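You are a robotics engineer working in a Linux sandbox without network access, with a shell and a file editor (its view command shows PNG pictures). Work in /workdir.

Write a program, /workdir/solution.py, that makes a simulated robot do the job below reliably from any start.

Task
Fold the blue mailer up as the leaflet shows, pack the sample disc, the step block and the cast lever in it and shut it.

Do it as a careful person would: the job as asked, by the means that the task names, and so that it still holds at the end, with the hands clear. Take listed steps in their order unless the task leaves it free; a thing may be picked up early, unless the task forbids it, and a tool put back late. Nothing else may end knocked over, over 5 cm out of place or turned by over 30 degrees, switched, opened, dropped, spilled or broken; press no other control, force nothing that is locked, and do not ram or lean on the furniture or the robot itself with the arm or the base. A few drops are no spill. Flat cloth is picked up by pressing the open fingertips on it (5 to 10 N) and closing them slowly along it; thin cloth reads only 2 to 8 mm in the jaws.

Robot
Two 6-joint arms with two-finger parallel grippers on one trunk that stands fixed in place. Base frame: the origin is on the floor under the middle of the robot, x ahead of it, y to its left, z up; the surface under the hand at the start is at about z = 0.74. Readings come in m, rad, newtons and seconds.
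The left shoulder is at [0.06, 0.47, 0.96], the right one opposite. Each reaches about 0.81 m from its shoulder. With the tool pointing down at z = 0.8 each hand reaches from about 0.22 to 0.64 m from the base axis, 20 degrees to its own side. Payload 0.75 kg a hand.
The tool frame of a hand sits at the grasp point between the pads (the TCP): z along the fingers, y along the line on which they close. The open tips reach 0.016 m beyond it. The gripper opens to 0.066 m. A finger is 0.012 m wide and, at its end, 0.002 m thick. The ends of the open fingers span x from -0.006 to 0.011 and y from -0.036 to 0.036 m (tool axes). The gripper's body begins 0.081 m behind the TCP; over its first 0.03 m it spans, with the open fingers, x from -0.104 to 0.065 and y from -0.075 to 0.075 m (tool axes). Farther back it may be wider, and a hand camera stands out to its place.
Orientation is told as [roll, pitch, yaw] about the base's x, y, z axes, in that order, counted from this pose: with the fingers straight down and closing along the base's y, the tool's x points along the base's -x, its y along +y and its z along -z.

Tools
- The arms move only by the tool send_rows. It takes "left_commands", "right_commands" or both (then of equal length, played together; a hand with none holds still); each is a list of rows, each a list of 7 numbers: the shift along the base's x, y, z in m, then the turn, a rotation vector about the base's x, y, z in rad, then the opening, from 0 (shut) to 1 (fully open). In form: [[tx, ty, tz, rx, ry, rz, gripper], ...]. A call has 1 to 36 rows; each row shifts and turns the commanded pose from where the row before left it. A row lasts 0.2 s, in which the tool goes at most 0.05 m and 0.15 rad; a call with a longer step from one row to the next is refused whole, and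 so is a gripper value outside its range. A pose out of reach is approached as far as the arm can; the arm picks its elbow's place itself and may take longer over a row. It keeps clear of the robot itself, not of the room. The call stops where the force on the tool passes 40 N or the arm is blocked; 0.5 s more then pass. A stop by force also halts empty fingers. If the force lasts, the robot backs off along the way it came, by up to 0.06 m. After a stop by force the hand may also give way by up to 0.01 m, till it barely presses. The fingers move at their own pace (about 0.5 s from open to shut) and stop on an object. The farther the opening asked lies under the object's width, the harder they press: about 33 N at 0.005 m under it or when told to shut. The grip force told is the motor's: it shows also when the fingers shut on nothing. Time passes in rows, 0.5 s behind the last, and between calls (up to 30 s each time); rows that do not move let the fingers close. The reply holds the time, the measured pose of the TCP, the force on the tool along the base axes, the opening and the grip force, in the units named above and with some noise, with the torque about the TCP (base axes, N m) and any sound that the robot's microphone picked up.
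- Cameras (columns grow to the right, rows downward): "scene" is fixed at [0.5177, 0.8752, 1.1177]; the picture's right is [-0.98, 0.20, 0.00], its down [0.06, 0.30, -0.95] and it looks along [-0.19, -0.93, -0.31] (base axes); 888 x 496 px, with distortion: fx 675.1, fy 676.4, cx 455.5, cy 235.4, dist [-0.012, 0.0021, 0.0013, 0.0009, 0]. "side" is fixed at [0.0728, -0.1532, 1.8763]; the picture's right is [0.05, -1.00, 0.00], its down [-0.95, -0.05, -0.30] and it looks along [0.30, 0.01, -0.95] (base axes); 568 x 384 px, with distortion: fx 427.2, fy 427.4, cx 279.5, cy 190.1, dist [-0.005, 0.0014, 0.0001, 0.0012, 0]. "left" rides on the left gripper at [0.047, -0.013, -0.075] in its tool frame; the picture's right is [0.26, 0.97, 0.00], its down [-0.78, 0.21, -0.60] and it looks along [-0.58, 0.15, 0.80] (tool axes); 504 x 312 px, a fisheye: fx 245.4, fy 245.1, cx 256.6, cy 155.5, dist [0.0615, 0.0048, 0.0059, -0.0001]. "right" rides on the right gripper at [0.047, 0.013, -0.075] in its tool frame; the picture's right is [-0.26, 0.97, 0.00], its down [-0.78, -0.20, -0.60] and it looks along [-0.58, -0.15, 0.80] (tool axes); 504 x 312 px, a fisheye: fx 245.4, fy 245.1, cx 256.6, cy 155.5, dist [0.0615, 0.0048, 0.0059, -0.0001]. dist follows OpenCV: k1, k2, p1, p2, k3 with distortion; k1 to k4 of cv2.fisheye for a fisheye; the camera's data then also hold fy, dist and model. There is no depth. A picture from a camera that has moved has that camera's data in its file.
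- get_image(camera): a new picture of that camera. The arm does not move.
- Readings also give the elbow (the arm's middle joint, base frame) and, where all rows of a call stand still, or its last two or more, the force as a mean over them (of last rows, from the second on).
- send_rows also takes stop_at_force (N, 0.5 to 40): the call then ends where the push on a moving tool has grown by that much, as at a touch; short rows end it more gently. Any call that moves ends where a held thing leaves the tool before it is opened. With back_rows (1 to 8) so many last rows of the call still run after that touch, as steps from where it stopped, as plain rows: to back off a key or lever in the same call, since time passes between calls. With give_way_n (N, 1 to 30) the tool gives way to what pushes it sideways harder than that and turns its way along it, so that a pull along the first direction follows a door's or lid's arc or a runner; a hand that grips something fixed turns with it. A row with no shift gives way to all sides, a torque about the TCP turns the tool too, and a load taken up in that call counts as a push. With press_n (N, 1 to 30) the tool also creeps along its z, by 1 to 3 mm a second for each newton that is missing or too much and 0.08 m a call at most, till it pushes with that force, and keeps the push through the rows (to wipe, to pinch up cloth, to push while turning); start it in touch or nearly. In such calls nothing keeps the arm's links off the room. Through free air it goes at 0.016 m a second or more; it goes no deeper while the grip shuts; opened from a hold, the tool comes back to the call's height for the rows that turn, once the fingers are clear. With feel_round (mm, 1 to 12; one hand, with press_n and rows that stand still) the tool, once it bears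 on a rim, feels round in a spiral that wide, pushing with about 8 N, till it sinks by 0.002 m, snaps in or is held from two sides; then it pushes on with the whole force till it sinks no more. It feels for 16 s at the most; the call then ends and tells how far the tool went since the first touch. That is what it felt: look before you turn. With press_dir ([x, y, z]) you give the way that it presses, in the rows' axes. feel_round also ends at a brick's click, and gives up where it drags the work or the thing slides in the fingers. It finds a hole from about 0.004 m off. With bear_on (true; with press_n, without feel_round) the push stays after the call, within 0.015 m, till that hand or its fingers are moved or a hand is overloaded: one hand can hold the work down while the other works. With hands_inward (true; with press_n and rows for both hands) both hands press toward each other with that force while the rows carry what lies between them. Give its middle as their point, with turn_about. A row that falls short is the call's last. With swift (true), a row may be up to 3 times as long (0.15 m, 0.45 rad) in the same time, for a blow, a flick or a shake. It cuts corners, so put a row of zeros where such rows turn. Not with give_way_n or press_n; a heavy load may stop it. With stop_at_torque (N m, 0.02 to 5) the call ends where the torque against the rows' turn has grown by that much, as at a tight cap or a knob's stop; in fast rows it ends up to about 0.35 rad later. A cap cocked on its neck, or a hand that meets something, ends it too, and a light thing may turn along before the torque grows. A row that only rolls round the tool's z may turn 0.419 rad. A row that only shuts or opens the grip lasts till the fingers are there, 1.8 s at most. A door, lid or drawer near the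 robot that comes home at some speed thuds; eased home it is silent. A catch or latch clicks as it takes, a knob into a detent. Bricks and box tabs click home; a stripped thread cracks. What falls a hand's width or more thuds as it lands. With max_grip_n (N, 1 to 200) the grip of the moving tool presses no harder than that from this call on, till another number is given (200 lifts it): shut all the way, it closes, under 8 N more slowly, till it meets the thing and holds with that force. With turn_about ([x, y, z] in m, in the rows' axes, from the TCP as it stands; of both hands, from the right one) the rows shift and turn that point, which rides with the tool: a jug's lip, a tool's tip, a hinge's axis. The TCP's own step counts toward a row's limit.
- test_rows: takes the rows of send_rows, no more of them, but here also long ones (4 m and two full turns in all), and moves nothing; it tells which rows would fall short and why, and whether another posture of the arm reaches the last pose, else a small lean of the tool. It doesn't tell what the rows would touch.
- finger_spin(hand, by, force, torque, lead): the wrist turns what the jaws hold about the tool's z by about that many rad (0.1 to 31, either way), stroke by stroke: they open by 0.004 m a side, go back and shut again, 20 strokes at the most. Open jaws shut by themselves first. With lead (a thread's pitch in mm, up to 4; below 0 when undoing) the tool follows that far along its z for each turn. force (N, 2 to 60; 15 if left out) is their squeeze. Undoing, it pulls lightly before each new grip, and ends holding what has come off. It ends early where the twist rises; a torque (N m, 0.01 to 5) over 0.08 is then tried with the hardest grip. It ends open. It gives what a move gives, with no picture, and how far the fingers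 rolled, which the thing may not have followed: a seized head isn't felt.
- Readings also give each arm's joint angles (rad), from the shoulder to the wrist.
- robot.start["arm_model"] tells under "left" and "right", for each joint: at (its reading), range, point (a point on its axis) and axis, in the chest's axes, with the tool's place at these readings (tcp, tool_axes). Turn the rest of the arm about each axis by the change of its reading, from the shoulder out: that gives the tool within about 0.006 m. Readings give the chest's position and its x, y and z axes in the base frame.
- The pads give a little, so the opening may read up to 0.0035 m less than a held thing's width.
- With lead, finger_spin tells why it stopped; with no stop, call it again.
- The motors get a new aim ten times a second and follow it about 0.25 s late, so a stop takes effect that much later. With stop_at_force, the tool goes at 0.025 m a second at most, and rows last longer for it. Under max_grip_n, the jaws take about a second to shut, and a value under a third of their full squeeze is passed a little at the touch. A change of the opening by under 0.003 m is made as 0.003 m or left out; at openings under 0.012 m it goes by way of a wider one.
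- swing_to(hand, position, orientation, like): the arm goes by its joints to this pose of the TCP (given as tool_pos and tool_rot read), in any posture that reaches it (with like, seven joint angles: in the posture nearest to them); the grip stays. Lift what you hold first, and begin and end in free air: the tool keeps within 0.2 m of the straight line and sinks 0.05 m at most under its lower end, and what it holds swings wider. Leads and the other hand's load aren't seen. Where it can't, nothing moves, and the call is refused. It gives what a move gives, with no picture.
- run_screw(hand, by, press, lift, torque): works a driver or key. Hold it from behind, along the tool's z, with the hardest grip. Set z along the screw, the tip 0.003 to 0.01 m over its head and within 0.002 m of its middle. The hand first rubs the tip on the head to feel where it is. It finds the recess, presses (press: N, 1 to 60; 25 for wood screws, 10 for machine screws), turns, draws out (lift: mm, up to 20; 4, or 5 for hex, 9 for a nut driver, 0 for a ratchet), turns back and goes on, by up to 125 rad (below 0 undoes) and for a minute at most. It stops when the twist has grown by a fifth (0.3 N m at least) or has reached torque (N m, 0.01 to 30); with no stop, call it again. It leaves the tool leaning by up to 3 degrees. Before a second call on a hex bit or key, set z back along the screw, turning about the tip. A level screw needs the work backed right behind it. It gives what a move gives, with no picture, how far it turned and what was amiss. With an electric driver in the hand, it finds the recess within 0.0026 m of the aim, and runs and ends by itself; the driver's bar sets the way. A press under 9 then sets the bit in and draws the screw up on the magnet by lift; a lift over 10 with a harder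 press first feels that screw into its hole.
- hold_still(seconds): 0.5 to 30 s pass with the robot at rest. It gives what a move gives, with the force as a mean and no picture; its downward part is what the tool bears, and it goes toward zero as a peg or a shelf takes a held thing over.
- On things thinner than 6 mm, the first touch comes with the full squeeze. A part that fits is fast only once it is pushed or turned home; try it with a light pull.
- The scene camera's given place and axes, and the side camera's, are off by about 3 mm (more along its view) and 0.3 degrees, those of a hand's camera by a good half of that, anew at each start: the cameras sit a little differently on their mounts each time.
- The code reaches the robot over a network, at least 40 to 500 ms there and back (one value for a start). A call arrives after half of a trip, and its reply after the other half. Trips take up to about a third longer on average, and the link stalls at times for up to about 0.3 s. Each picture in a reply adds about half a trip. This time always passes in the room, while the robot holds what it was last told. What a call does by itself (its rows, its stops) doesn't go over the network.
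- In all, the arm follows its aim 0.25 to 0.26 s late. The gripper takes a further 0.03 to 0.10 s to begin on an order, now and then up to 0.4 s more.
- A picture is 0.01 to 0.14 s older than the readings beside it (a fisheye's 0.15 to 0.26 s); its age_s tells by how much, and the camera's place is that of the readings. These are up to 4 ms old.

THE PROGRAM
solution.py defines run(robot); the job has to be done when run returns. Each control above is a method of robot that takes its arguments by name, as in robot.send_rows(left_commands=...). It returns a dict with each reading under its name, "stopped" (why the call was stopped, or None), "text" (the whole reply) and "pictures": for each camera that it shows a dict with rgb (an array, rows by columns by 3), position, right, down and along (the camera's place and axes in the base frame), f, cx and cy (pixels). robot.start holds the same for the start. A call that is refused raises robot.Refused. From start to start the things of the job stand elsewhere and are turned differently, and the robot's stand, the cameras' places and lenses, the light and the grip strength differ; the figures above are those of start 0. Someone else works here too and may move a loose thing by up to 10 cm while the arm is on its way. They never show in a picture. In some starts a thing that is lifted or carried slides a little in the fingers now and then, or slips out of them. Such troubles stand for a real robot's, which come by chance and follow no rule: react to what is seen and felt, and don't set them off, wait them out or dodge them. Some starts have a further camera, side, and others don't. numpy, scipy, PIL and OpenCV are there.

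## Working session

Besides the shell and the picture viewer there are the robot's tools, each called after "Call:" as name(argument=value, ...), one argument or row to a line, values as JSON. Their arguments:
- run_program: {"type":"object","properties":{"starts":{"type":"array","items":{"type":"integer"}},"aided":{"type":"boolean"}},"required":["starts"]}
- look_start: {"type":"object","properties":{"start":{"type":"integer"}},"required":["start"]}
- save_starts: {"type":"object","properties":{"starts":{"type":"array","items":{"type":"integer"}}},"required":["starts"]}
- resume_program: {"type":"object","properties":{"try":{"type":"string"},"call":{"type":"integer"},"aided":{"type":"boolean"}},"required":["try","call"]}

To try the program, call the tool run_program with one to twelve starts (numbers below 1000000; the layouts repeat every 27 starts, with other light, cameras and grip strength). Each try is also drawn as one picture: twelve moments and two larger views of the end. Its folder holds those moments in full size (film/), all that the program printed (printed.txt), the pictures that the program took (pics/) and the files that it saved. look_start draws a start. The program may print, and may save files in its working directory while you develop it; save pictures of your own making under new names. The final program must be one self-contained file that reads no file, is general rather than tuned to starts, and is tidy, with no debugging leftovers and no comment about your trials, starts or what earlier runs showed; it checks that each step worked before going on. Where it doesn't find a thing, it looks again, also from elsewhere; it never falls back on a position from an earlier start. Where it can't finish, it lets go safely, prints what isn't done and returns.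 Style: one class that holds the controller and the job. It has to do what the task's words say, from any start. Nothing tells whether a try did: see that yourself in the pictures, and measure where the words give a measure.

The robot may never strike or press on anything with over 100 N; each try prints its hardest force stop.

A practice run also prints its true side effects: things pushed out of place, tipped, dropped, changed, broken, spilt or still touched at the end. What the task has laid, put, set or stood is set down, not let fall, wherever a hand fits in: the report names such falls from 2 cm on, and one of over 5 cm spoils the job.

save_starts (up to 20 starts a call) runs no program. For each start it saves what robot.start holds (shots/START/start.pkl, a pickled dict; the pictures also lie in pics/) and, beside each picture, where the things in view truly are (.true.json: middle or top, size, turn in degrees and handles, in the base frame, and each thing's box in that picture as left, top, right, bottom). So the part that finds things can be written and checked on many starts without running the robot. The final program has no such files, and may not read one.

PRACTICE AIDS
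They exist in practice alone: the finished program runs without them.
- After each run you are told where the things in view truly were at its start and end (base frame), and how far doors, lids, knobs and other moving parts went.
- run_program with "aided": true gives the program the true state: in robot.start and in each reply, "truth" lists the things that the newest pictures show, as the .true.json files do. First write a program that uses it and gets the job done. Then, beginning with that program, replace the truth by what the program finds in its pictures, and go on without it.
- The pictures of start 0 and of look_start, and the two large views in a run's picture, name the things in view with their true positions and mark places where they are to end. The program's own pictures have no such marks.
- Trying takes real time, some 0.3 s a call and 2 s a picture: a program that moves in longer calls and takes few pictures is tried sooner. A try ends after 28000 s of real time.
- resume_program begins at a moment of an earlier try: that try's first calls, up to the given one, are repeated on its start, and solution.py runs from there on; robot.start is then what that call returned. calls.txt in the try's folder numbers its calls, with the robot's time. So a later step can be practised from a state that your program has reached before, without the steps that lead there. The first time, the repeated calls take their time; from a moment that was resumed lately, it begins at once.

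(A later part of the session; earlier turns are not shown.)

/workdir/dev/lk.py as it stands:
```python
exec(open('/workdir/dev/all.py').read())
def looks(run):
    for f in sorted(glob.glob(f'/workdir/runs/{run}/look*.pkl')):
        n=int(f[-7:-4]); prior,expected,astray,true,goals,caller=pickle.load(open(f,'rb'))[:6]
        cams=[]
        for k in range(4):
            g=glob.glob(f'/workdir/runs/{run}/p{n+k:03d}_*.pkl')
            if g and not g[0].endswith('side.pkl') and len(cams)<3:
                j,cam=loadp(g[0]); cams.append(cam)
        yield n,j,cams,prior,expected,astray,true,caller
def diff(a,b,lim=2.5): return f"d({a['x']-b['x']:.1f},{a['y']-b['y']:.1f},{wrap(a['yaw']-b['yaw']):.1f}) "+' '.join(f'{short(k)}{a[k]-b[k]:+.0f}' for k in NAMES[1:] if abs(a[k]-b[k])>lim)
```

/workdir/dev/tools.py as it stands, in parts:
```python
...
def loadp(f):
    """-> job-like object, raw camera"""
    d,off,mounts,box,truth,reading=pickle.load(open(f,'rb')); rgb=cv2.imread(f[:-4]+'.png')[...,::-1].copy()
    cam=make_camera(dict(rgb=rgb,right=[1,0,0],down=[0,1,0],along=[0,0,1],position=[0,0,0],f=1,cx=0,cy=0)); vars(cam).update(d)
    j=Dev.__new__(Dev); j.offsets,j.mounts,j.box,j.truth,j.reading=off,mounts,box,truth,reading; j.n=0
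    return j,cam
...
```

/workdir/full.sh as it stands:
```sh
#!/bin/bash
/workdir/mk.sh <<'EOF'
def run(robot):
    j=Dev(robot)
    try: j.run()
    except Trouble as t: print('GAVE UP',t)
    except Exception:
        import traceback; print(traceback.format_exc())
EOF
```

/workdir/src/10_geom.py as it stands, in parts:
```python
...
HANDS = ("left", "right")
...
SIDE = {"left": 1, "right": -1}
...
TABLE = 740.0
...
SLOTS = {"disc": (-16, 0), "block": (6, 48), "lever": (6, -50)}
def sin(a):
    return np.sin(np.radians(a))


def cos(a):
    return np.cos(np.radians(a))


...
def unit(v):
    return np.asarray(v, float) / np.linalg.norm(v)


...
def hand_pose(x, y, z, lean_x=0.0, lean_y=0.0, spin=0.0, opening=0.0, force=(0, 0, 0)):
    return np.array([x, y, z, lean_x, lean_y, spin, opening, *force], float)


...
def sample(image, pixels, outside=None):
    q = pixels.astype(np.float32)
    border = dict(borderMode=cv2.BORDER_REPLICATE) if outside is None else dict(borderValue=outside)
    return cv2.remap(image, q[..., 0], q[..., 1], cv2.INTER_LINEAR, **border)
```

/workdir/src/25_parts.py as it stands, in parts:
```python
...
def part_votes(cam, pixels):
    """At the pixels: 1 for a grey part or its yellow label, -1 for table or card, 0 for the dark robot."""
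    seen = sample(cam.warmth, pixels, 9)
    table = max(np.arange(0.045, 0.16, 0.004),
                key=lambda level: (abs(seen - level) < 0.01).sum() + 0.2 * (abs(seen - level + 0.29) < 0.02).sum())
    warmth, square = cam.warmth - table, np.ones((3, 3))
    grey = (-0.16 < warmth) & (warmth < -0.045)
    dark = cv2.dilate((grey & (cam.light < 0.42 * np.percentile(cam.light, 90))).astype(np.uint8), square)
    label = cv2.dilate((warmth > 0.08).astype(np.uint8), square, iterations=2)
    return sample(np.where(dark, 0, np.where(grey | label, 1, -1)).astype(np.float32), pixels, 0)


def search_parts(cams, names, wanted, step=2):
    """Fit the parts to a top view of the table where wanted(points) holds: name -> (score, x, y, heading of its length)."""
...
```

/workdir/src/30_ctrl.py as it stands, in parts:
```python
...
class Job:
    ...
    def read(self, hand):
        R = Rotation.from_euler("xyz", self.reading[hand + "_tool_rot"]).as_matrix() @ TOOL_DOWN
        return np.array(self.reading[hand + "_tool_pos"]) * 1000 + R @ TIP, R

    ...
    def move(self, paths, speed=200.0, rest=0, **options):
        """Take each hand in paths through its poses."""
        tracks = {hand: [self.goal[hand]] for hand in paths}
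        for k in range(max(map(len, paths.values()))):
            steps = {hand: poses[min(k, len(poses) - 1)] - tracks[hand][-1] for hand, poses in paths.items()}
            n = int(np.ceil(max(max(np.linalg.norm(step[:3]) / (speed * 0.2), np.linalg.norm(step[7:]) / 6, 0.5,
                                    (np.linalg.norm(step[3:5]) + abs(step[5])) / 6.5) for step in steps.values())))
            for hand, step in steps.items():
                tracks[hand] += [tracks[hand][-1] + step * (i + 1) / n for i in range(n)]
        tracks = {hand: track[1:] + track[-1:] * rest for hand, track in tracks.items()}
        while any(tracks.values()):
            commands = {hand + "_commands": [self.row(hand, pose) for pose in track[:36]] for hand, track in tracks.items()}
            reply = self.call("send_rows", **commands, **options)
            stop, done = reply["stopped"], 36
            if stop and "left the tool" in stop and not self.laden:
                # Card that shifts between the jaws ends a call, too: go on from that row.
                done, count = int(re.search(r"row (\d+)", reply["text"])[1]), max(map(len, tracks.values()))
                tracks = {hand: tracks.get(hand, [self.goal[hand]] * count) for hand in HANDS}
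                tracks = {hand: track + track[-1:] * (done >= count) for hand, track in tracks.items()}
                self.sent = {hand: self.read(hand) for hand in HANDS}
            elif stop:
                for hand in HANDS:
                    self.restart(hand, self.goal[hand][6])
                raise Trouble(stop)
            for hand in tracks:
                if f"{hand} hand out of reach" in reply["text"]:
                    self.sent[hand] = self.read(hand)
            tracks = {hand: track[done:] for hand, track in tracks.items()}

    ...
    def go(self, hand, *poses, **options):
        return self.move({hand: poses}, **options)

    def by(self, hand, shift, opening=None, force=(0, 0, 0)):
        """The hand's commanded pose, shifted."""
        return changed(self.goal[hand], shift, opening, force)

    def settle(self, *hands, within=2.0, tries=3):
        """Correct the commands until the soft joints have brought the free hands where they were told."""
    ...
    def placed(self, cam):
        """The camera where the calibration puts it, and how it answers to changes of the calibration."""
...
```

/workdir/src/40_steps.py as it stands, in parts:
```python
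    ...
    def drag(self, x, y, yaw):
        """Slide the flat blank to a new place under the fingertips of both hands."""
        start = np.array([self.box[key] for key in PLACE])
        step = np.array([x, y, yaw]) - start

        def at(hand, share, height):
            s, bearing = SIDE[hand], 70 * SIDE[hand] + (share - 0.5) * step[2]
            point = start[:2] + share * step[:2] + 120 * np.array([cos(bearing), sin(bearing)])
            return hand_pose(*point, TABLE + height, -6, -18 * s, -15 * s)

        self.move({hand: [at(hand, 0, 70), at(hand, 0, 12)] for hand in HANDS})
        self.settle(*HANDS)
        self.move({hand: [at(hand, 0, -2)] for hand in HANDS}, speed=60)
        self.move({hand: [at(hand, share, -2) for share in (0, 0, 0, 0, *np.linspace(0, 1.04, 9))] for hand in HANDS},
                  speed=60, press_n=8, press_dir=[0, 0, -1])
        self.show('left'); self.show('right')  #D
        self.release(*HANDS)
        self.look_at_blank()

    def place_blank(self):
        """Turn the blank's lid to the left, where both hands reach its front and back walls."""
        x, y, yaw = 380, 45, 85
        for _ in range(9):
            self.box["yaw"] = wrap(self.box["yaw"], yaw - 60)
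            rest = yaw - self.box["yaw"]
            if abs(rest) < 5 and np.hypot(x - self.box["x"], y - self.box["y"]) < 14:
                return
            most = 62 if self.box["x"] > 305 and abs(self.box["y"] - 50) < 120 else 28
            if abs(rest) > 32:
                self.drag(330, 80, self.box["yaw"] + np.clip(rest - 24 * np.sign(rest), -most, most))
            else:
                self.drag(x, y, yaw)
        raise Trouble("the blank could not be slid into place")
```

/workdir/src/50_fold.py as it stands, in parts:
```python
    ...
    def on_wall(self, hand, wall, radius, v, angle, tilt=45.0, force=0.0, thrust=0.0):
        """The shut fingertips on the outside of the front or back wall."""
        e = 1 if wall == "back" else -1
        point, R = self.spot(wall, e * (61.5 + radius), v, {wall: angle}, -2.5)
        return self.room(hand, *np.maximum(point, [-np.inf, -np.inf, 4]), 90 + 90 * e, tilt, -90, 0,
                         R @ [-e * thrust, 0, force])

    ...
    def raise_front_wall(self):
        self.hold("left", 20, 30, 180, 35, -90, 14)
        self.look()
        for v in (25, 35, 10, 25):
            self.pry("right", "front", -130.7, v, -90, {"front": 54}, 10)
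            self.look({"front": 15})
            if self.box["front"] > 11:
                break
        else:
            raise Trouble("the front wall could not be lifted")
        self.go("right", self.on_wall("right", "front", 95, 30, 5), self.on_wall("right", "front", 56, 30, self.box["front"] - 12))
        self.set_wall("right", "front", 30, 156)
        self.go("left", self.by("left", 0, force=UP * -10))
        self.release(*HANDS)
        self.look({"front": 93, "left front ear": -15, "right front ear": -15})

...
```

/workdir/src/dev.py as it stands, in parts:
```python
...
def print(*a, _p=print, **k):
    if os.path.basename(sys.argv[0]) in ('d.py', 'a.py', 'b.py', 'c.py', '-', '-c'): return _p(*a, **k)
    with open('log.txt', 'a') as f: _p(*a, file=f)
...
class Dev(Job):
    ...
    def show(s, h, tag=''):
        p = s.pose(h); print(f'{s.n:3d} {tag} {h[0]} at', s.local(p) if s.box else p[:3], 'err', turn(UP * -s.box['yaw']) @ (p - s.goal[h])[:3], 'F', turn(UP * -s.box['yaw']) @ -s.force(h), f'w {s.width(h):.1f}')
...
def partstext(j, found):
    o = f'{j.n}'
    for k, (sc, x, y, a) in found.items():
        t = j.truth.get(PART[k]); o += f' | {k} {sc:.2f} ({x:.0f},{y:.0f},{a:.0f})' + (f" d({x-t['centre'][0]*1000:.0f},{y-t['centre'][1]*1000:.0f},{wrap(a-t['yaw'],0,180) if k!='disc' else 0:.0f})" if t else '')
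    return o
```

View /workdir/runs/078_start0/film.png

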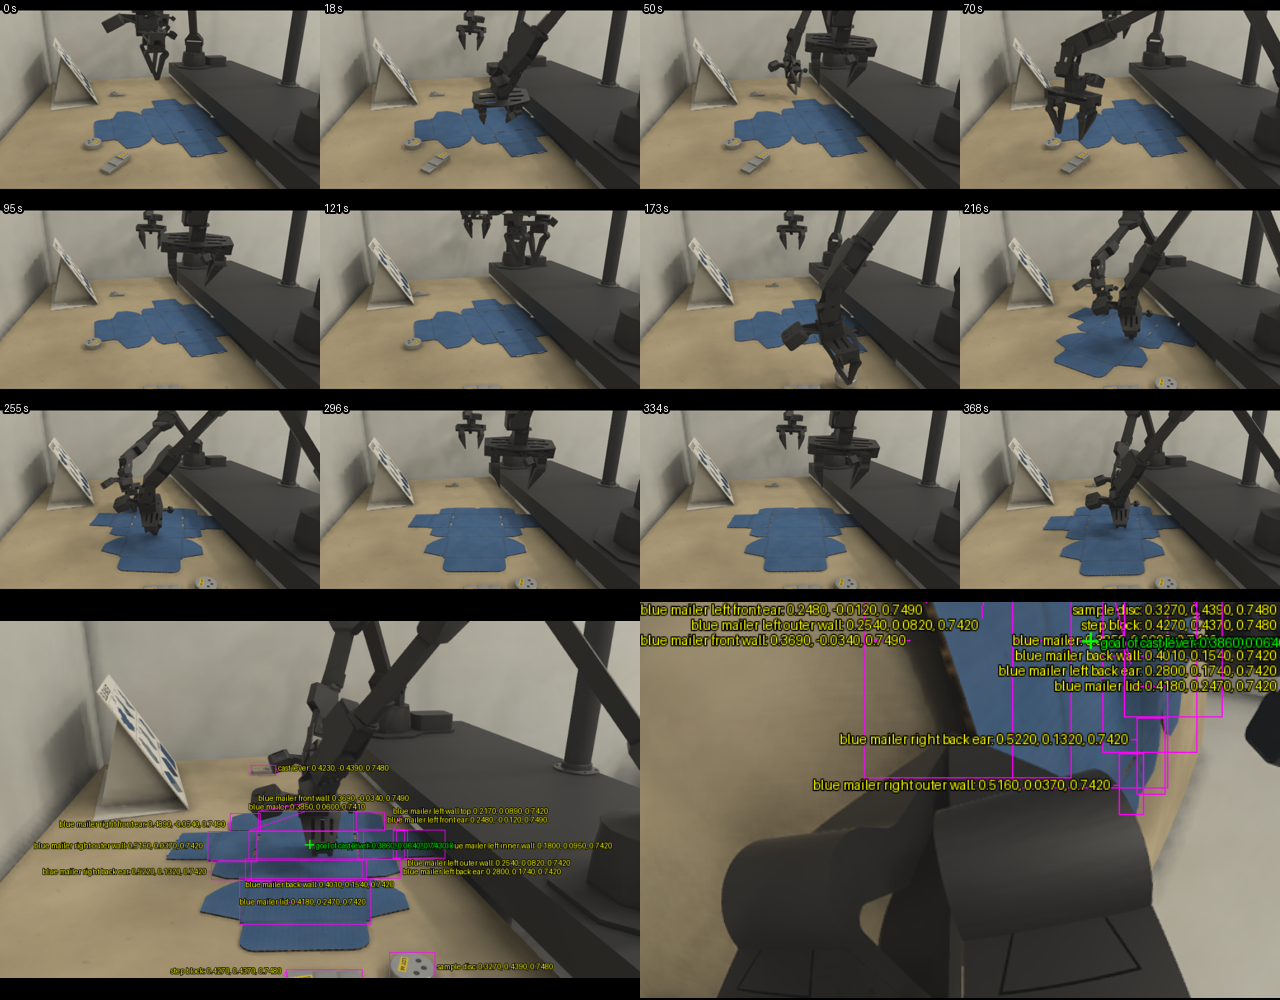

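```bash
cd /workdir; cat > dev/ed.py <<'EOF'
def sub(p,a,b,n=1):
    p='/workdir/src/'+p; s=open(p).read(); assert a in s,(p,a); open(p,'w').write(s.replace(a,b,n))
def between(p,a,b,new):
    p='/workdir/src/'+p; s=open(p).read(); i=s.index(a); k=s.index(b,i) if b else len(s); open(p,'w').write(s[:i]+new+s[k:])
EOF
python3 - <<'EOF'
exec(open('/workdir/dev/ed.py').read())
between('25_parts.py','    seen = sample','    warmth, square','''    seen, lit = sample(cam.warmth, pixels, 9), cam.light > 0.45 * np.percentile(cam.light, 90)
    bright = seen[sample(lit.astype(np.float32), pixels, 0) > 0.9]
    table = max(np.arange(0.045, 0.16, 0.004),
                key=lambda level: (abs(bright - level) < 0.012).sum() + 0.2 * (abs(seen - level + 0.29) < 0.02).sum())
''')
sub('25_parts.py','(grey & (cam.light < 0.42 * np.percentile(cam.light, 90)))','(grey & ~lit)')
sub('30_ctrl.py','np.linalg.norm(step[7:]) / 6, 0.5,','np.linalg.norm(step[7:]) / 6, abs(step[6]) / 23, 0.5,')
sub('50_fold.py','''        self.go("right", self.on_wall("right", "front", 95, 30, 5), self''','''        self.go("right", self.by("right", 0, 0), rest=1)
        self.go("right", self.on_wall("right", "front", 95, 30, 5), self''')
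between('40_steps.py','        def at(hand, share, height)','        self.show(','''        def place(hand, share):
            bearing = 70 * SIDE[hand] + (share - 0.5) * step[2]
            return start[:2] + share * step[:2] + 120 * np.array([cos(bearing), sin(bearing)])

        def at(hand, share, height, press=0.0):
            friction = 0.55 * press * unit(place(hand, share + 0.01) - place(hand, share)) * (share > 0)
            return hand_pose(*place(hand, share), TABLE + height, -6, -18 * SIDE[hand], -15 * SIDE[hand], 0, (*friction, -press))

        self.move({hand: [at(hand, 0, 70), at(hand, 0, 12)] for hand in HANDS})
        self.settle(*HANDS)
        self.move({hand: [at(hand, 0, 1), at(hand, 0, 1, 8)] for hand in HANDS}, speed=60)
        self.move({hand: [at(hand, share, 1, 8) for share in (0, 0, 0, *np.linspace(0, 1.04, 9))] for hand in HANDS},
                  speed=60, press_n=8, press_dir=[0, 0, -1])
''')
sub('40_steps.py','if abs(rest) > 32:','if abs(rest) > 36:')
EOF
cat > /tmp/a.py <<'EOF'
exec(open('/workdir/dev/lk.py').read())
for f in ['078_start20/p062_left','078_start20/p043_left','078_start5/p083_left','078_start17/p043_right','078_start0/p100_left','077_start0/p627_right']:
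    j,c=loadp(f'runs/{f}.pkl'); print(partstext(j,search_parts([j.placed(c)],list(SLOTS),lambda p:p[...,0]>180)))
EOF
python3 /tmp/a.py | cut -c1-220; sed -n 10,24p src/25_parts.py; ./full.sh
```

```text
0 | disc 0.96 (594,256,0) d(-2,6,0) | lever 0.36 (422,442,355) d(31,666,-38) | block 0.26 (396,464,110) d(-37,29,-68)
0 | block 0.91 (460,280,105) d(0,6,3) | disc 0.51 (600,256,0) d(4,6,0) | lever 0.53 (454,308,105) d(63,532,72)
0 | disc 0.88 (592,120,0) d(4,3,0) | block 0.17 (564,126,0) d(133,-308,0) | lever 0.04 (596,-218,20) d(165,224,20)
0 | lever 0.91 (464,-300,80) d(8,4,0) | disc 0.41 (640,-308,0) d(106,-732,0) | block 0.35 (246,-402,30) d(-116,-848,-39)
0 | disc 0.92 (590,194,0) d(0,2,0) | block 0.13 (578,220,100) d(151,-217,-79) | lever 0.15 (182,352,310) d(-241,791,-51)
0 | lever 0.89 (424,-440,0) d(5,0,1) | disc 0.43 (734,-436,0) d(417,-380,0) | block 0.57 (678,-542,100) d(355,-541,88)
    """At the pixels: 1 for a grey part or its yellow label, -1 for table or card, 0 for the dark robot."""
    seen, lit = sample(cam.warmth, pixels, 9), cam.light > 0.45 * np.percentile(cam.light, 90)
    bright = seen[sample(lit.astype(np.float32), pixels, 0) > 0.9]
    table = max(np.arange(0.045, 0.16, 0.004),
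                key=lambda level: (abs(bright - level) < 0.012).sum() + 0.2 * (abs(seen - level + 0.29) < 0.02).sum())
    warmth, square = cam.warmth - table, np.ones((3, 3))
    grey = (-0.16 < warmth) & (warmth < -0.045)
    dark = cv2.dilate((grey & ~lit).astype(np.uint8), square)
    label = cv2.dilate((warmth > 0.08).astype(np.uint8), square, iterations=2)
    return sample(np.where(dark, 0, np.where(grey | label, 1, -1)).astype(np.float32), pixels, 0)


def search_parts(cams, names, wanted, step=2):
    """Fit the parts to a top view of the table where wanted(points) holds: name -> (score, x, y, heading of its length)."""
    total, weight, size = 0, 1e-6, 56 // step
```

```bash
cd /workdir; for s in 0 5 20 17; do ls -l --time-style=full-iso runs/078_start$s/p004_left.png runs/078_start$s/log.txt | awk '{print $7,$9}'; done; df -h /workdir | tail -1; du -sh runs; free -g | head -2
```

```text
12:33:56.436360997 runs/078_start0/log.txt
12:27:10.995490010 runs/078_start0/p004_left.png
12:33:51.609109949 runs/078_start5/log.txt
12:27:11.815489973 runs/078_start5/p004_left.png
12:41:47.397319457 runs/078_start20/log.txt
12:27:11.960217290 runs/078_start20/p004_left.png
12:32:40.188179715 runs/078_start17/log.txt
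12:27:09.183490091 runs/078_start17/p004_left.png
/dev/vda        252G  3.0G   79G   4% /
1.6G	runs
               total        used        free      shared  buff/cache   available
Mem:               3           0           3           0           0           3
```

Call:
run_program(
  starts=[0,5,20,17],
  aided=true,
)

```text
start 0: the program ran to its end; ended at 580 s after 352 calls; force stops 1, the hardest at 40 N; side effects: labbox is still touched; labbox front is still touched; picture: runs/079_start0/film.png
truly, at the start (base frame, m): blue mailer middle [0.281, 0.065, 0.741], turned -86.0 degrees; sample disc middle [0.59, 0.192, 0.748], turned -117.0 degrees; blue mailer inside top [0.285, 0.065, 0.743], turned -86.0 degrees; step block middle [0.525, 0.305, 0.748], turned -134.0 degrees; cast lever middle [0.506, -0.288, 0.748], turned 172.0 degrees; blue mailer left lid wing middle [0.463, 0.191, 0.741], turned to 0.0 degrees (shut 90.0, open 0.0); blue mailer left back ear middle [0.366, 0.194, 0.741], turned to 0.0 degrees (shut 90.0, open 0.0); blue mailer right wall top middle [0.294, -0.106, 0.741], turned to 0.0 degrees (shut 90.0, open 0.0); blue mailer right inner wall middle [0.297, -0.143, 0.741], turned to 0.0 degrees (shut 90.0, open 0.0); blue mailer left inner wall middle [0.266, 0.272, 0.741], turned to 0.0 degrees (shut 90.0, open 0.0); blue mailer right outer wall middle [0.291, -0.068, 0.741], turned to 0.0 degrees (shut 90.0, open 0.0); blue mailer left wall top middle [0.268, 0.235, 0.741], turned to 0.0 degrees (shut 90.0, open 0.0); blue mailer right back ear middle [0.385, -0.051, 0.741], turned to 0.0 degrees (shut 90.0, open 0.0); blue mailer left outer wall middle [0.271, 0.197, 0.741], turned to 0.0 degrees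 (shut 90.0, open 0.0); blue mailer right front ear middle [0.196, -0.065, 0.741], turned to -0.0 degrees (shut 90.0, open 0.0); blue mailer lid middle [0.471, 0.079, 0.741], turned to -0.0 degrees (shut 90.0, open 0.0)
truly, at the end (base frame, m): blue mailer middle [0.348, 0.009, 0.741], turned -107.0 degrees; sample disc middle [0.328, 0.44, 0.748], turned 62.0 degrees; blue mailer inside top [0.352, 0.008, 0.743], turned -107.0 degrees; step block middle [0.426, 0.438, 0.748], turned 0.0 degrees; cast lever middle [0.425, -0.439, 0.748], turned 2.0 degrees; blue mailer left front ear middle [0.344, 0.11, 0.775], turned to 89.6 degrees (shut 90.0, open 0.0); blue mailer left outer wall middle [0.377, 0.103, 0.776], turned to 89.8 degrees (shut 90.0, open 0.0); blue mailer left inner wall middle [0.375, 0.097, 0.779], turned to 106.6 degrees (shut 90.0, open 0.0); blue mailer left wall top middle [0.376, 0.1, 0.812], turned to 72.5 degrees (shut 90.0, open 0.0); blue mailer left back ear middle [0.412, 0.089, 0.777], turned to 89.7 degrees (shut 90.0, open 0.0); blue mailer right front ear middle [0.245, -0.086, 0.775], turned to -17.5 degrees (shut 90.0, open 0.0); blue mailer front wall middle [0.289, 0.027, 0.776], turned to 89.9 degrees (shut 90.0, open 0.0); blue mailer right outer wall middle [0.309, -0.118, 0.742], turned to 0.4 degrees (shut 90.0, open 0.0); blue mailer back wall middle [0.41, -0.01, 0.776], turned to 84.6 degrees (shut 90.0, open 0.0); blue mailer right wall top middle [0.298, -0.154, 0.742], turned to 0.5 degrees (shut 90.0, open 0.0); blue mailer left lid wing middle [0.459, 0.093, 0.869], turned to 0.7 degrees (shut 90.0, open 0.0)
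truly, parts that move: blue mailer left lid wing turns from 90 (shut) to 0 (open) degrees: 0 at the start, 0 to 0.8 on the way, 0.7 at the end; blue mailer left back ear turns from 90 (shut) to 0 (open) degrees: 0 at the start, -70.1 to 156.8 on the way, 89.7 at the end; blue mailer right wall top turns from 90 (shut) to 0 (open) degrees: 0 at the start, -0.1 to 0.6 on the way, 0.5 at the end; blue mailer right inner wall turns from 90 (shut) to 0 (open) degrees: 0 at the start, -0.1 to 0.4 on the way, 0.4 at the end; blue mailer left inner wall turns from 90 (shut) to 0 (open) degrees: 0 at the start, -0.1 to 110.9 on the way, 106.6 at the end; blue mailer right outer wall turns from 90 (shut) to 0 (open) degrees: 0 at the start, -0.1 to 1.9 on the way, 0.4 at the end; blue mailer left wall top turns from 90 (shut) to 0 (open) degrees: 0 at the start, -0.1 to 89.5 on the way, 72.5 at the end; blue mailer right back ear turns from 90 (shut) to 0 (open) degrees: 0 at the start, -70.1 to 0.4 on the way, -36.4 at the end

start 5: the program ran to its end; ended at 583 s after 322 calls; force stops 1, the hardest at 40 N; side effects: labbox front is still touched; picture: runs/079_start5/film.png
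truly, at the start (base frame, m): blue mailer middle [0.252, -0.059, 0.741], turned -108.0 degrees; sample disc middle [0.588, 0.117, 0.748], turned -151.0 degrees; blue mailer inside top [0.256, -0.06, 0.743], turned -108.0 degrees; step block middle [0.39, 0.221, 0.748], turned 66.0 degrees; cast lever middle [0.37, -0.346, 0.748], turned 21.0 degrees; blue mailer right lid wing middle [0.4, -0.224, 0.741], turned to 0.0 degrees (shut 90.0, open 0.0); blue mailer lid middle [0.434, -0.117, 0.741], turned to -0.0 degrees (shut 90.0, open 0.0); blue mailer right back ear middle [0.305, -0.204, 0.741], turned to 0.0 degrees (shut 90.0, open 0.0); blue mailer back wall middle [0.344, -0.088, 0.741], turned to -0.0 degrees (shut 90.0, open 0.0); blue mailer tuck flap middle [0.52, -0.144, 0.741], turned to -0.0 degrees (shut 90.0, open 0.0); blue mailer left inner wall middle [0.315, 0.139, 0.741], turned to 0.0 degrees (shut 90.0, open 0.0); blue mailer left wall top middle [0.304, 0.104, 0.741], turned to 0.0 degrees (shut 90.0, open 0.0); blue mailer right outer wall middle [0.212, -0.186, 0.741], turned to 0.0 degrees (shut 90.0, open 0.0); blue mailer left outer wall middle [0.293, 0.068, 0.741], turned to 0.0 degrees (shut 90.0, open 0.0); blue mailer left lid wing middle [0.468, -0.009, 0.741], turned to 0.0 degrees (shut 90.0, open 0.0); blue mailer right wall top middle [0.2, -0.222, 0.741], turned to 0.0 degrees (shut 90.0, open 0.0)
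truly, at the end (base frame, m): blue mailer middle [0.385, 0.067, 0.742], turned -9.0 degrees; sample disc middle [0.334, 0.437, 0.748], turned 31.0 degrees; blue mailer inside top [0.386, 0.07, 0.743], turned -9.0 degrees; step block middle [0.434, 0.434, 0.748], turned 1.0 degrees; cast lever middle [0.429, -0.444, 0.748], turned 0.0 degrees; blue mailer front wall middle [0.37, -0.027, 0.749], turned to 12.4 degrees (shut 90.0, open 0.0); blue mailer left front ear middle [0.249, -0.006, 0.749], turned to 0.4 degrees (shut 90.0, open 0.0); blue mailer right front ear middle [0.491, -0.046, 0.749], turned to 0.3 degrees (shut 90.0, open 0.0); blue mailer left outer wall middle [0.254, 0.088, 0.742], turned to 0.0 degrees (shut 90.0, open 0.0); blue mailer left wall top middle [0.217, 0.094, 0.742], turned to 0.0 degrees (shut 90.0, open 0.0); blue mailer right outer wall middle [0.517, 0.045, 0.742], turned to 0.0 degrees (shut 90.0, open 0.0); blue mailer back wall middle [0.401, 0.161, 0.742], turned to -0.7 degrees (shut 90.0, open 0.0); blue mailer left inner wall middle [0.18, 0.1, 0.742], turned to -0.0 degrees (shut 90.0, open 0.0); blue mailer right wall top middle [0.554, 0.039, 0.742], turned to -0.0 degrees (shut 90.0, open 0.0); blue mailer left lid wing middle [0.305, 0.273, 0.742], turned to 0.2 degrees (shut 90.0, open 0.0); blue mailer left back ear middle [0.28, 0.18, 0.742], turned to 0.2 degrees (shut 90.0, open 0.0)
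truly, parts that move: blue mailer right lid wing turns from 90 (shut) to 0 (open) degrees: 0 at the start, 0 to 0.2 on the way, 0 at the end; blue mailer lid turns from 90 (shut) to 0 (open) degrees: -0 at the start, -0.1 to 0.3 on the way, -0 at the end; blue mailer right back ear turns from 90 (shut) to 0 (open) degrees: 0 at the start, 0 to 0.4 on the way, 0.3 at the end; blue mailer back wall turns from 90 (shut) to 0 (open) degrees: -0 at the start, -1.2 to 1.6 on the way, -0.7 at the end; blue mailer tuck flap turns from 90 (shut) to 0 (open) degrees: -0 at the start, -0 to 0.2 on the way, 0.1 at the end; blue mailer left inner wall turns from 90 (shut) to 0 (open) degrees: 0 at the start, 0 to 0 on the way, -0 at the end; blue mailer left wall top turns from 90 (shut) to 0 (open) degrees: 0 at the start, 0 to 0.3 on the way, 0 at the end; blue mailer right outer wall turns from 90 (shut) to 0 (open) degrees: 0 at the start, 0 to 0.3 on the way, 0 at the end

start 20: the program ran to its end; ended at 280 s after 170 calls; force stops 1, the hardest at 40 N; side effects: none; picture: runs/079_start20/film.png
truly, at the start (base frame, m): blue mailer middle [0.325, 0.051, 0.741], turned -93.0 degrees; sample disc middle [0.596, 0.25, 0.748], turned -76.0 degrees; blue mailer inside top [0.329, 0.051, 0.743], turned -93.0 degrees; step block middle [0.46, 0.274, 0.748], turned 102.0 degrees; cast lever middle [0.391, -0.224, 0.748], turned -147.0 degrees; blue mailer left inner wall middle [0.335, 0.259, 0.741], turned to 0.0 degrees (shut 90.0, open 0.0); blue mailer left wall top middle [0.333, 0.221, 0.741], turned to 0.0 degrees (shut 90.0, open 0.0); blue mailer left back ear middle [0.425, 0.168, 0.741], turned to 0.0 degrees (shut 90.0, open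 0.0); blue mailer left outer wall middle [0.331, 0.184, 0.741], turned to 0.0 degrees (shut 90.0, open 0.0); blue mailer left lid wing middle [0.521, 0.154, 0.741], turned to 0.0 degrees (shut 90.0, open 0.0); blue mailer right outer wall middle [0.318, -0.082, 0.741], turned to 0.0 degrees (shut 90.0, open 0.0); blue mailer right front ear middle [0.224, -0.067, 0.741], turned to -0.0 degrees (shut 90.0, open 0.0); blue mailer right wall top middle [0.316, -0.12, 0.741], turned to 0.0 degrees (shut 90.0, open 0.0); blue mailer right inner wall middle [0.314, -0.157, 0.741], turned to 0.0 degrees (shut 90.0, open 0.0); blue mailer left front ear middle [0.236, 0.178, 0.741], turned to -0.0 degrees (shut 90.0, open 0.0); blue mailer right back ear middle [0.413, -0.076, 0.741], turned to 0.0 degrees (shut 90.0, open 0.0)
truly, at the end (base frame, m): blue mailer middle [0.375, 0.039, 0.741], turned -9.0 degrees; sample disc middle [0.329, 0.436, 0.748], turned 88.0 degrees; blue mailer inside top [0.376, 0.043, 0.743], turned -9.0 degrees; step block middle [0.433, 0.436, 0.748], turned -1.0 degrees; cast lever middle [0.43, -0.439, 0.748], turned 178.0 degrees; blue mailer front wall middle [0.36, -0.056, 0.742], turned to 1.2 degrees (shut 90.0, open 0.0); blue mailer back wall middle [0.391, 0.134, 0.742], turned to 0.0 degrees (shut 90.0, open 0.0); blue mailer left front ear middle [0.239, -0.035, 0.742], turned to 0.2 degrees (shut 90.0, open 0.0); blue mailer left outer wall middle [0.244, 0.06, 0.742], turned to 0.4 degrees (shut 90.0, open 0.0); blue mailer left back ear middle [0.27, 0.152, 0.742], turned to 0.3 degrees (shut 90.0, open 0.0); blue mailer left wall top middle [0.207, 0.066, 0.742], turned to -0.0 degrees (shut 90.0, open 0.0); blue mailer right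 front ear middle [0.481, -0.074, 0.742], turned to 0.2 degrees (shut 90.0, open 0.0); blue mailer right outer wall middle [0.507, 0.017, 0.742], turned to 0.1 degrees (shut 90.0, open 0.0); blue mailer right back ear middle [0.512, 0.112, 0.742], turned to 0.1 degrees (shut 90.0, open 0.0); blue mailer lid middle [0.406, 0.227, 0.742], turned to -0.0 degrees (shut 90.0, open 0.0); blue mailer left inner wall middle [0.17, 0.072, 0.742], turned to -0.0 degrees (shut 90.0, open 0.0)
truly, parts that move: blue mailer left inner wall turns from 90 (shut) to 0 (open) degrees: 0 at the start, 0 to 0 on the way, -0 at the end; blue mailer left wall top turns from 90 (shut) to 0 (open) degrees: 0 at the start, 0 to 0 on the way, -0 at the end; blue mailer left back ear turns from 90 (shut) to 0 (open) degrees: 0 at the start, 0 to 0.3 on the way, 0.3 at the end; blue mailer left outer wall turns from 90 (shut) to 0 (open) degrees: 0 at the start, 0 to 0.4 on the way, 0.4 at the end; blue mailer left lid wing turns from 90 (shut) to 0 (open) degrees: 0 at the start, 0 to 0.1 on the way, 0.1 at the end; blue mailer right outer wall turns from 90 (shut) to 0 (open) degrees: 0 at the start, 0 to 0.1 on the way, 0.1 at the end; blue mailer right front ear turns from 90 (shut) to 0 (open) degrees: -0 at the start, -0 to 0.2 on the way, 0.2 at the end; blue mailer right wall top turns from 90 (shut) to 0 (open) degrees: 0 at the start, 0 to 0.3 on the way, 0.3 at the end

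start 17: the program ran to its end; ended at 483 s after 252 calls; force stops 0; side effects: labbox front is still touched; labbox left back ear is still touched; picture: runs/079_start17/film.png
truly, at the start (base frame, m): blue mailer middle [0.371, 0.184, 0.741], turned 172.0 degrees; sample disc middle [0.534, 0.424, 0.748], turned -26.0 degrees; blue mailer inside top [0.37, 0.18, 0.743], turned 172.0 degrees; step block middle [0.362, 0.446, 0.748], turned 69.0 degrees; cast lever middle [0.456, -0.304, 0.748], turned 80.0 degrees; blue mailer right lid wing middle [0.232, 0.011, 0.741], turned to 0.0 degrees (shut 90.0, open 0.0); blue mailer lid middle [0.344, -0.005, 0.741], turned to -0.0 degrees (shut 90.0, open 0.0); blue mailer right back ear middle [0.236, 0.107, 0.741], turned to 0.0 degrees (shut 90.0, open 0.0); blue mailer back wall middle [0.357, 0.088, 0.741], turned to -0.0 degrees (shut 90.0, open 0.0); blue mailer tuck flap middle [0.331, -0.095, 0.741], turned to -0.0 degrees (shut 90.0, open 0.0); blue mailer left lid wing middle [0.455, -0.021, 0.741], turned to 0.0 degrees (shut 90.0, open 0.0); blue mailer right outer wall middle [0.239, 0.202, 0.741], turned to -0.0 degrees (shut 90.0, open 0.0); blue mailer left back ear middle [0.479, 0.073, 0.741], turned to 0.0 degrees (shut 90.0, open 0.0); blue mailer right wall top middle [0.201, 0.208, 0.741], turned to -0.0 degrees (shut 90.0, open 0.0); blue mailer right inner wall middle [0.165, 0.213, 0.741], turned to -0.0 degrees (shut 90.0, open 0.0); blue mailer left outer wall middle [0.502, 0.165, 0.741], turned to 0.0 degrees (shut 90.0, open 0.0)
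truly, at the end (base frame, m): blue mailer middle [0.345, -0.042, 0.763], turned 20.0 degrees; sample disc middle [0.534, 0.424, 0.748], turned -26.0 degrees; blue mailer inside top [0.343, -0.038, 0.765], turned 20.0 degrees; step block middle [0.362, 0.446, 0.748], turned 69.0 degrees; cast lever middle [0.419, -0.443, 0.748], turned -180.0 degrees; blue mailer front wall middle [0.369, -0.115, 0.788], turned to 67.5 degrees (shut 90.0, open 0.0); blue mailer left front ear middle [0.255, -0.158, 0.773], turned to -1.1 degrees (shut 90.0, open 0.0); blue mailer left outer wall middle [0.221, -0.088, 0.75], turned to 2.1 degrees (shut 90.0, open 0.0); blue mailer right front ear middle [0.485, -0.082, 0.795], turned to -21.3 degrees (shut 90.0, open 0.0); blue mailer back wall middle [0.314, 0.029, 0.8], turned to 58.1 degrees (shut 90.0, open 0.0); blue mailer left wall top middle [0.185, -0.101, 0.747], turned to 2.2 degrees (shut 90.0, open 0.0); blue mailer right outer wall middle [0.469, 0.004, 0.778], turned to -0.0 degrees (shut 90.0, open 0.0); blue mailer left back ear middle [0.203, 0.006, 0.777], turned to -47.0 degrees (shut 90.0, open 0.0); blue mailer left inner wall middle [0.15, -0.114, 0.747], turned to 1.7 degrees (shut 90.0, open 0.0); blue mailer right wall top middle [0.504, 0.017, 0.782], turned to -0.0 degrees (shut 90.0, open 0.0); blue mailer right back ear middle [0.429, 0.07, 0.812], turned to 0.2 degrees (shut 90.0, open 0.0)
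truly, parts that move: blue mailer right lid wing turns from 90 (shut) to 0 (open) degrees: 0 at the start, 0 to 8.9 on the way, 0.8 at the end; blue mailer lid turns from 90 (shut) to 0 (open) degrees: -0 at the start, -10.2 to 8.6 on the way, 0.9 at the end; blue mailer right back ear turns from 90 (shut) to 0 (open) degrees: 0 at the start, 0 to 0.3 on the way, 0.2 at the end; blue mailer back wall turns from 90 (shut) to 0 (open) degrees: -0 at the start, -0.1 to 130.5 on the way, 58.1 at the end; blue mailer tuck flap turns from 90 (shut) to 0 (open) degrees: -0 at the start, -0 to 0.2 on the way, 0.2 at the end; blue mailer left lid wing turns from 90 (shut) to 0 (open) degrees: 0 at the start, 0 to 1.2 on the way, 0.8 at the end; blue mailer right outer wall turns from 90 (shut) to 0 (open) degrees: -0 at the start, -0 to 0.3 on the way, -0 at the end; blue mailer left back ear turns from 90 (shut) to 0 (open) degrees: 0 at the start, -47 to 1.3 on the way, -47 at the end
```

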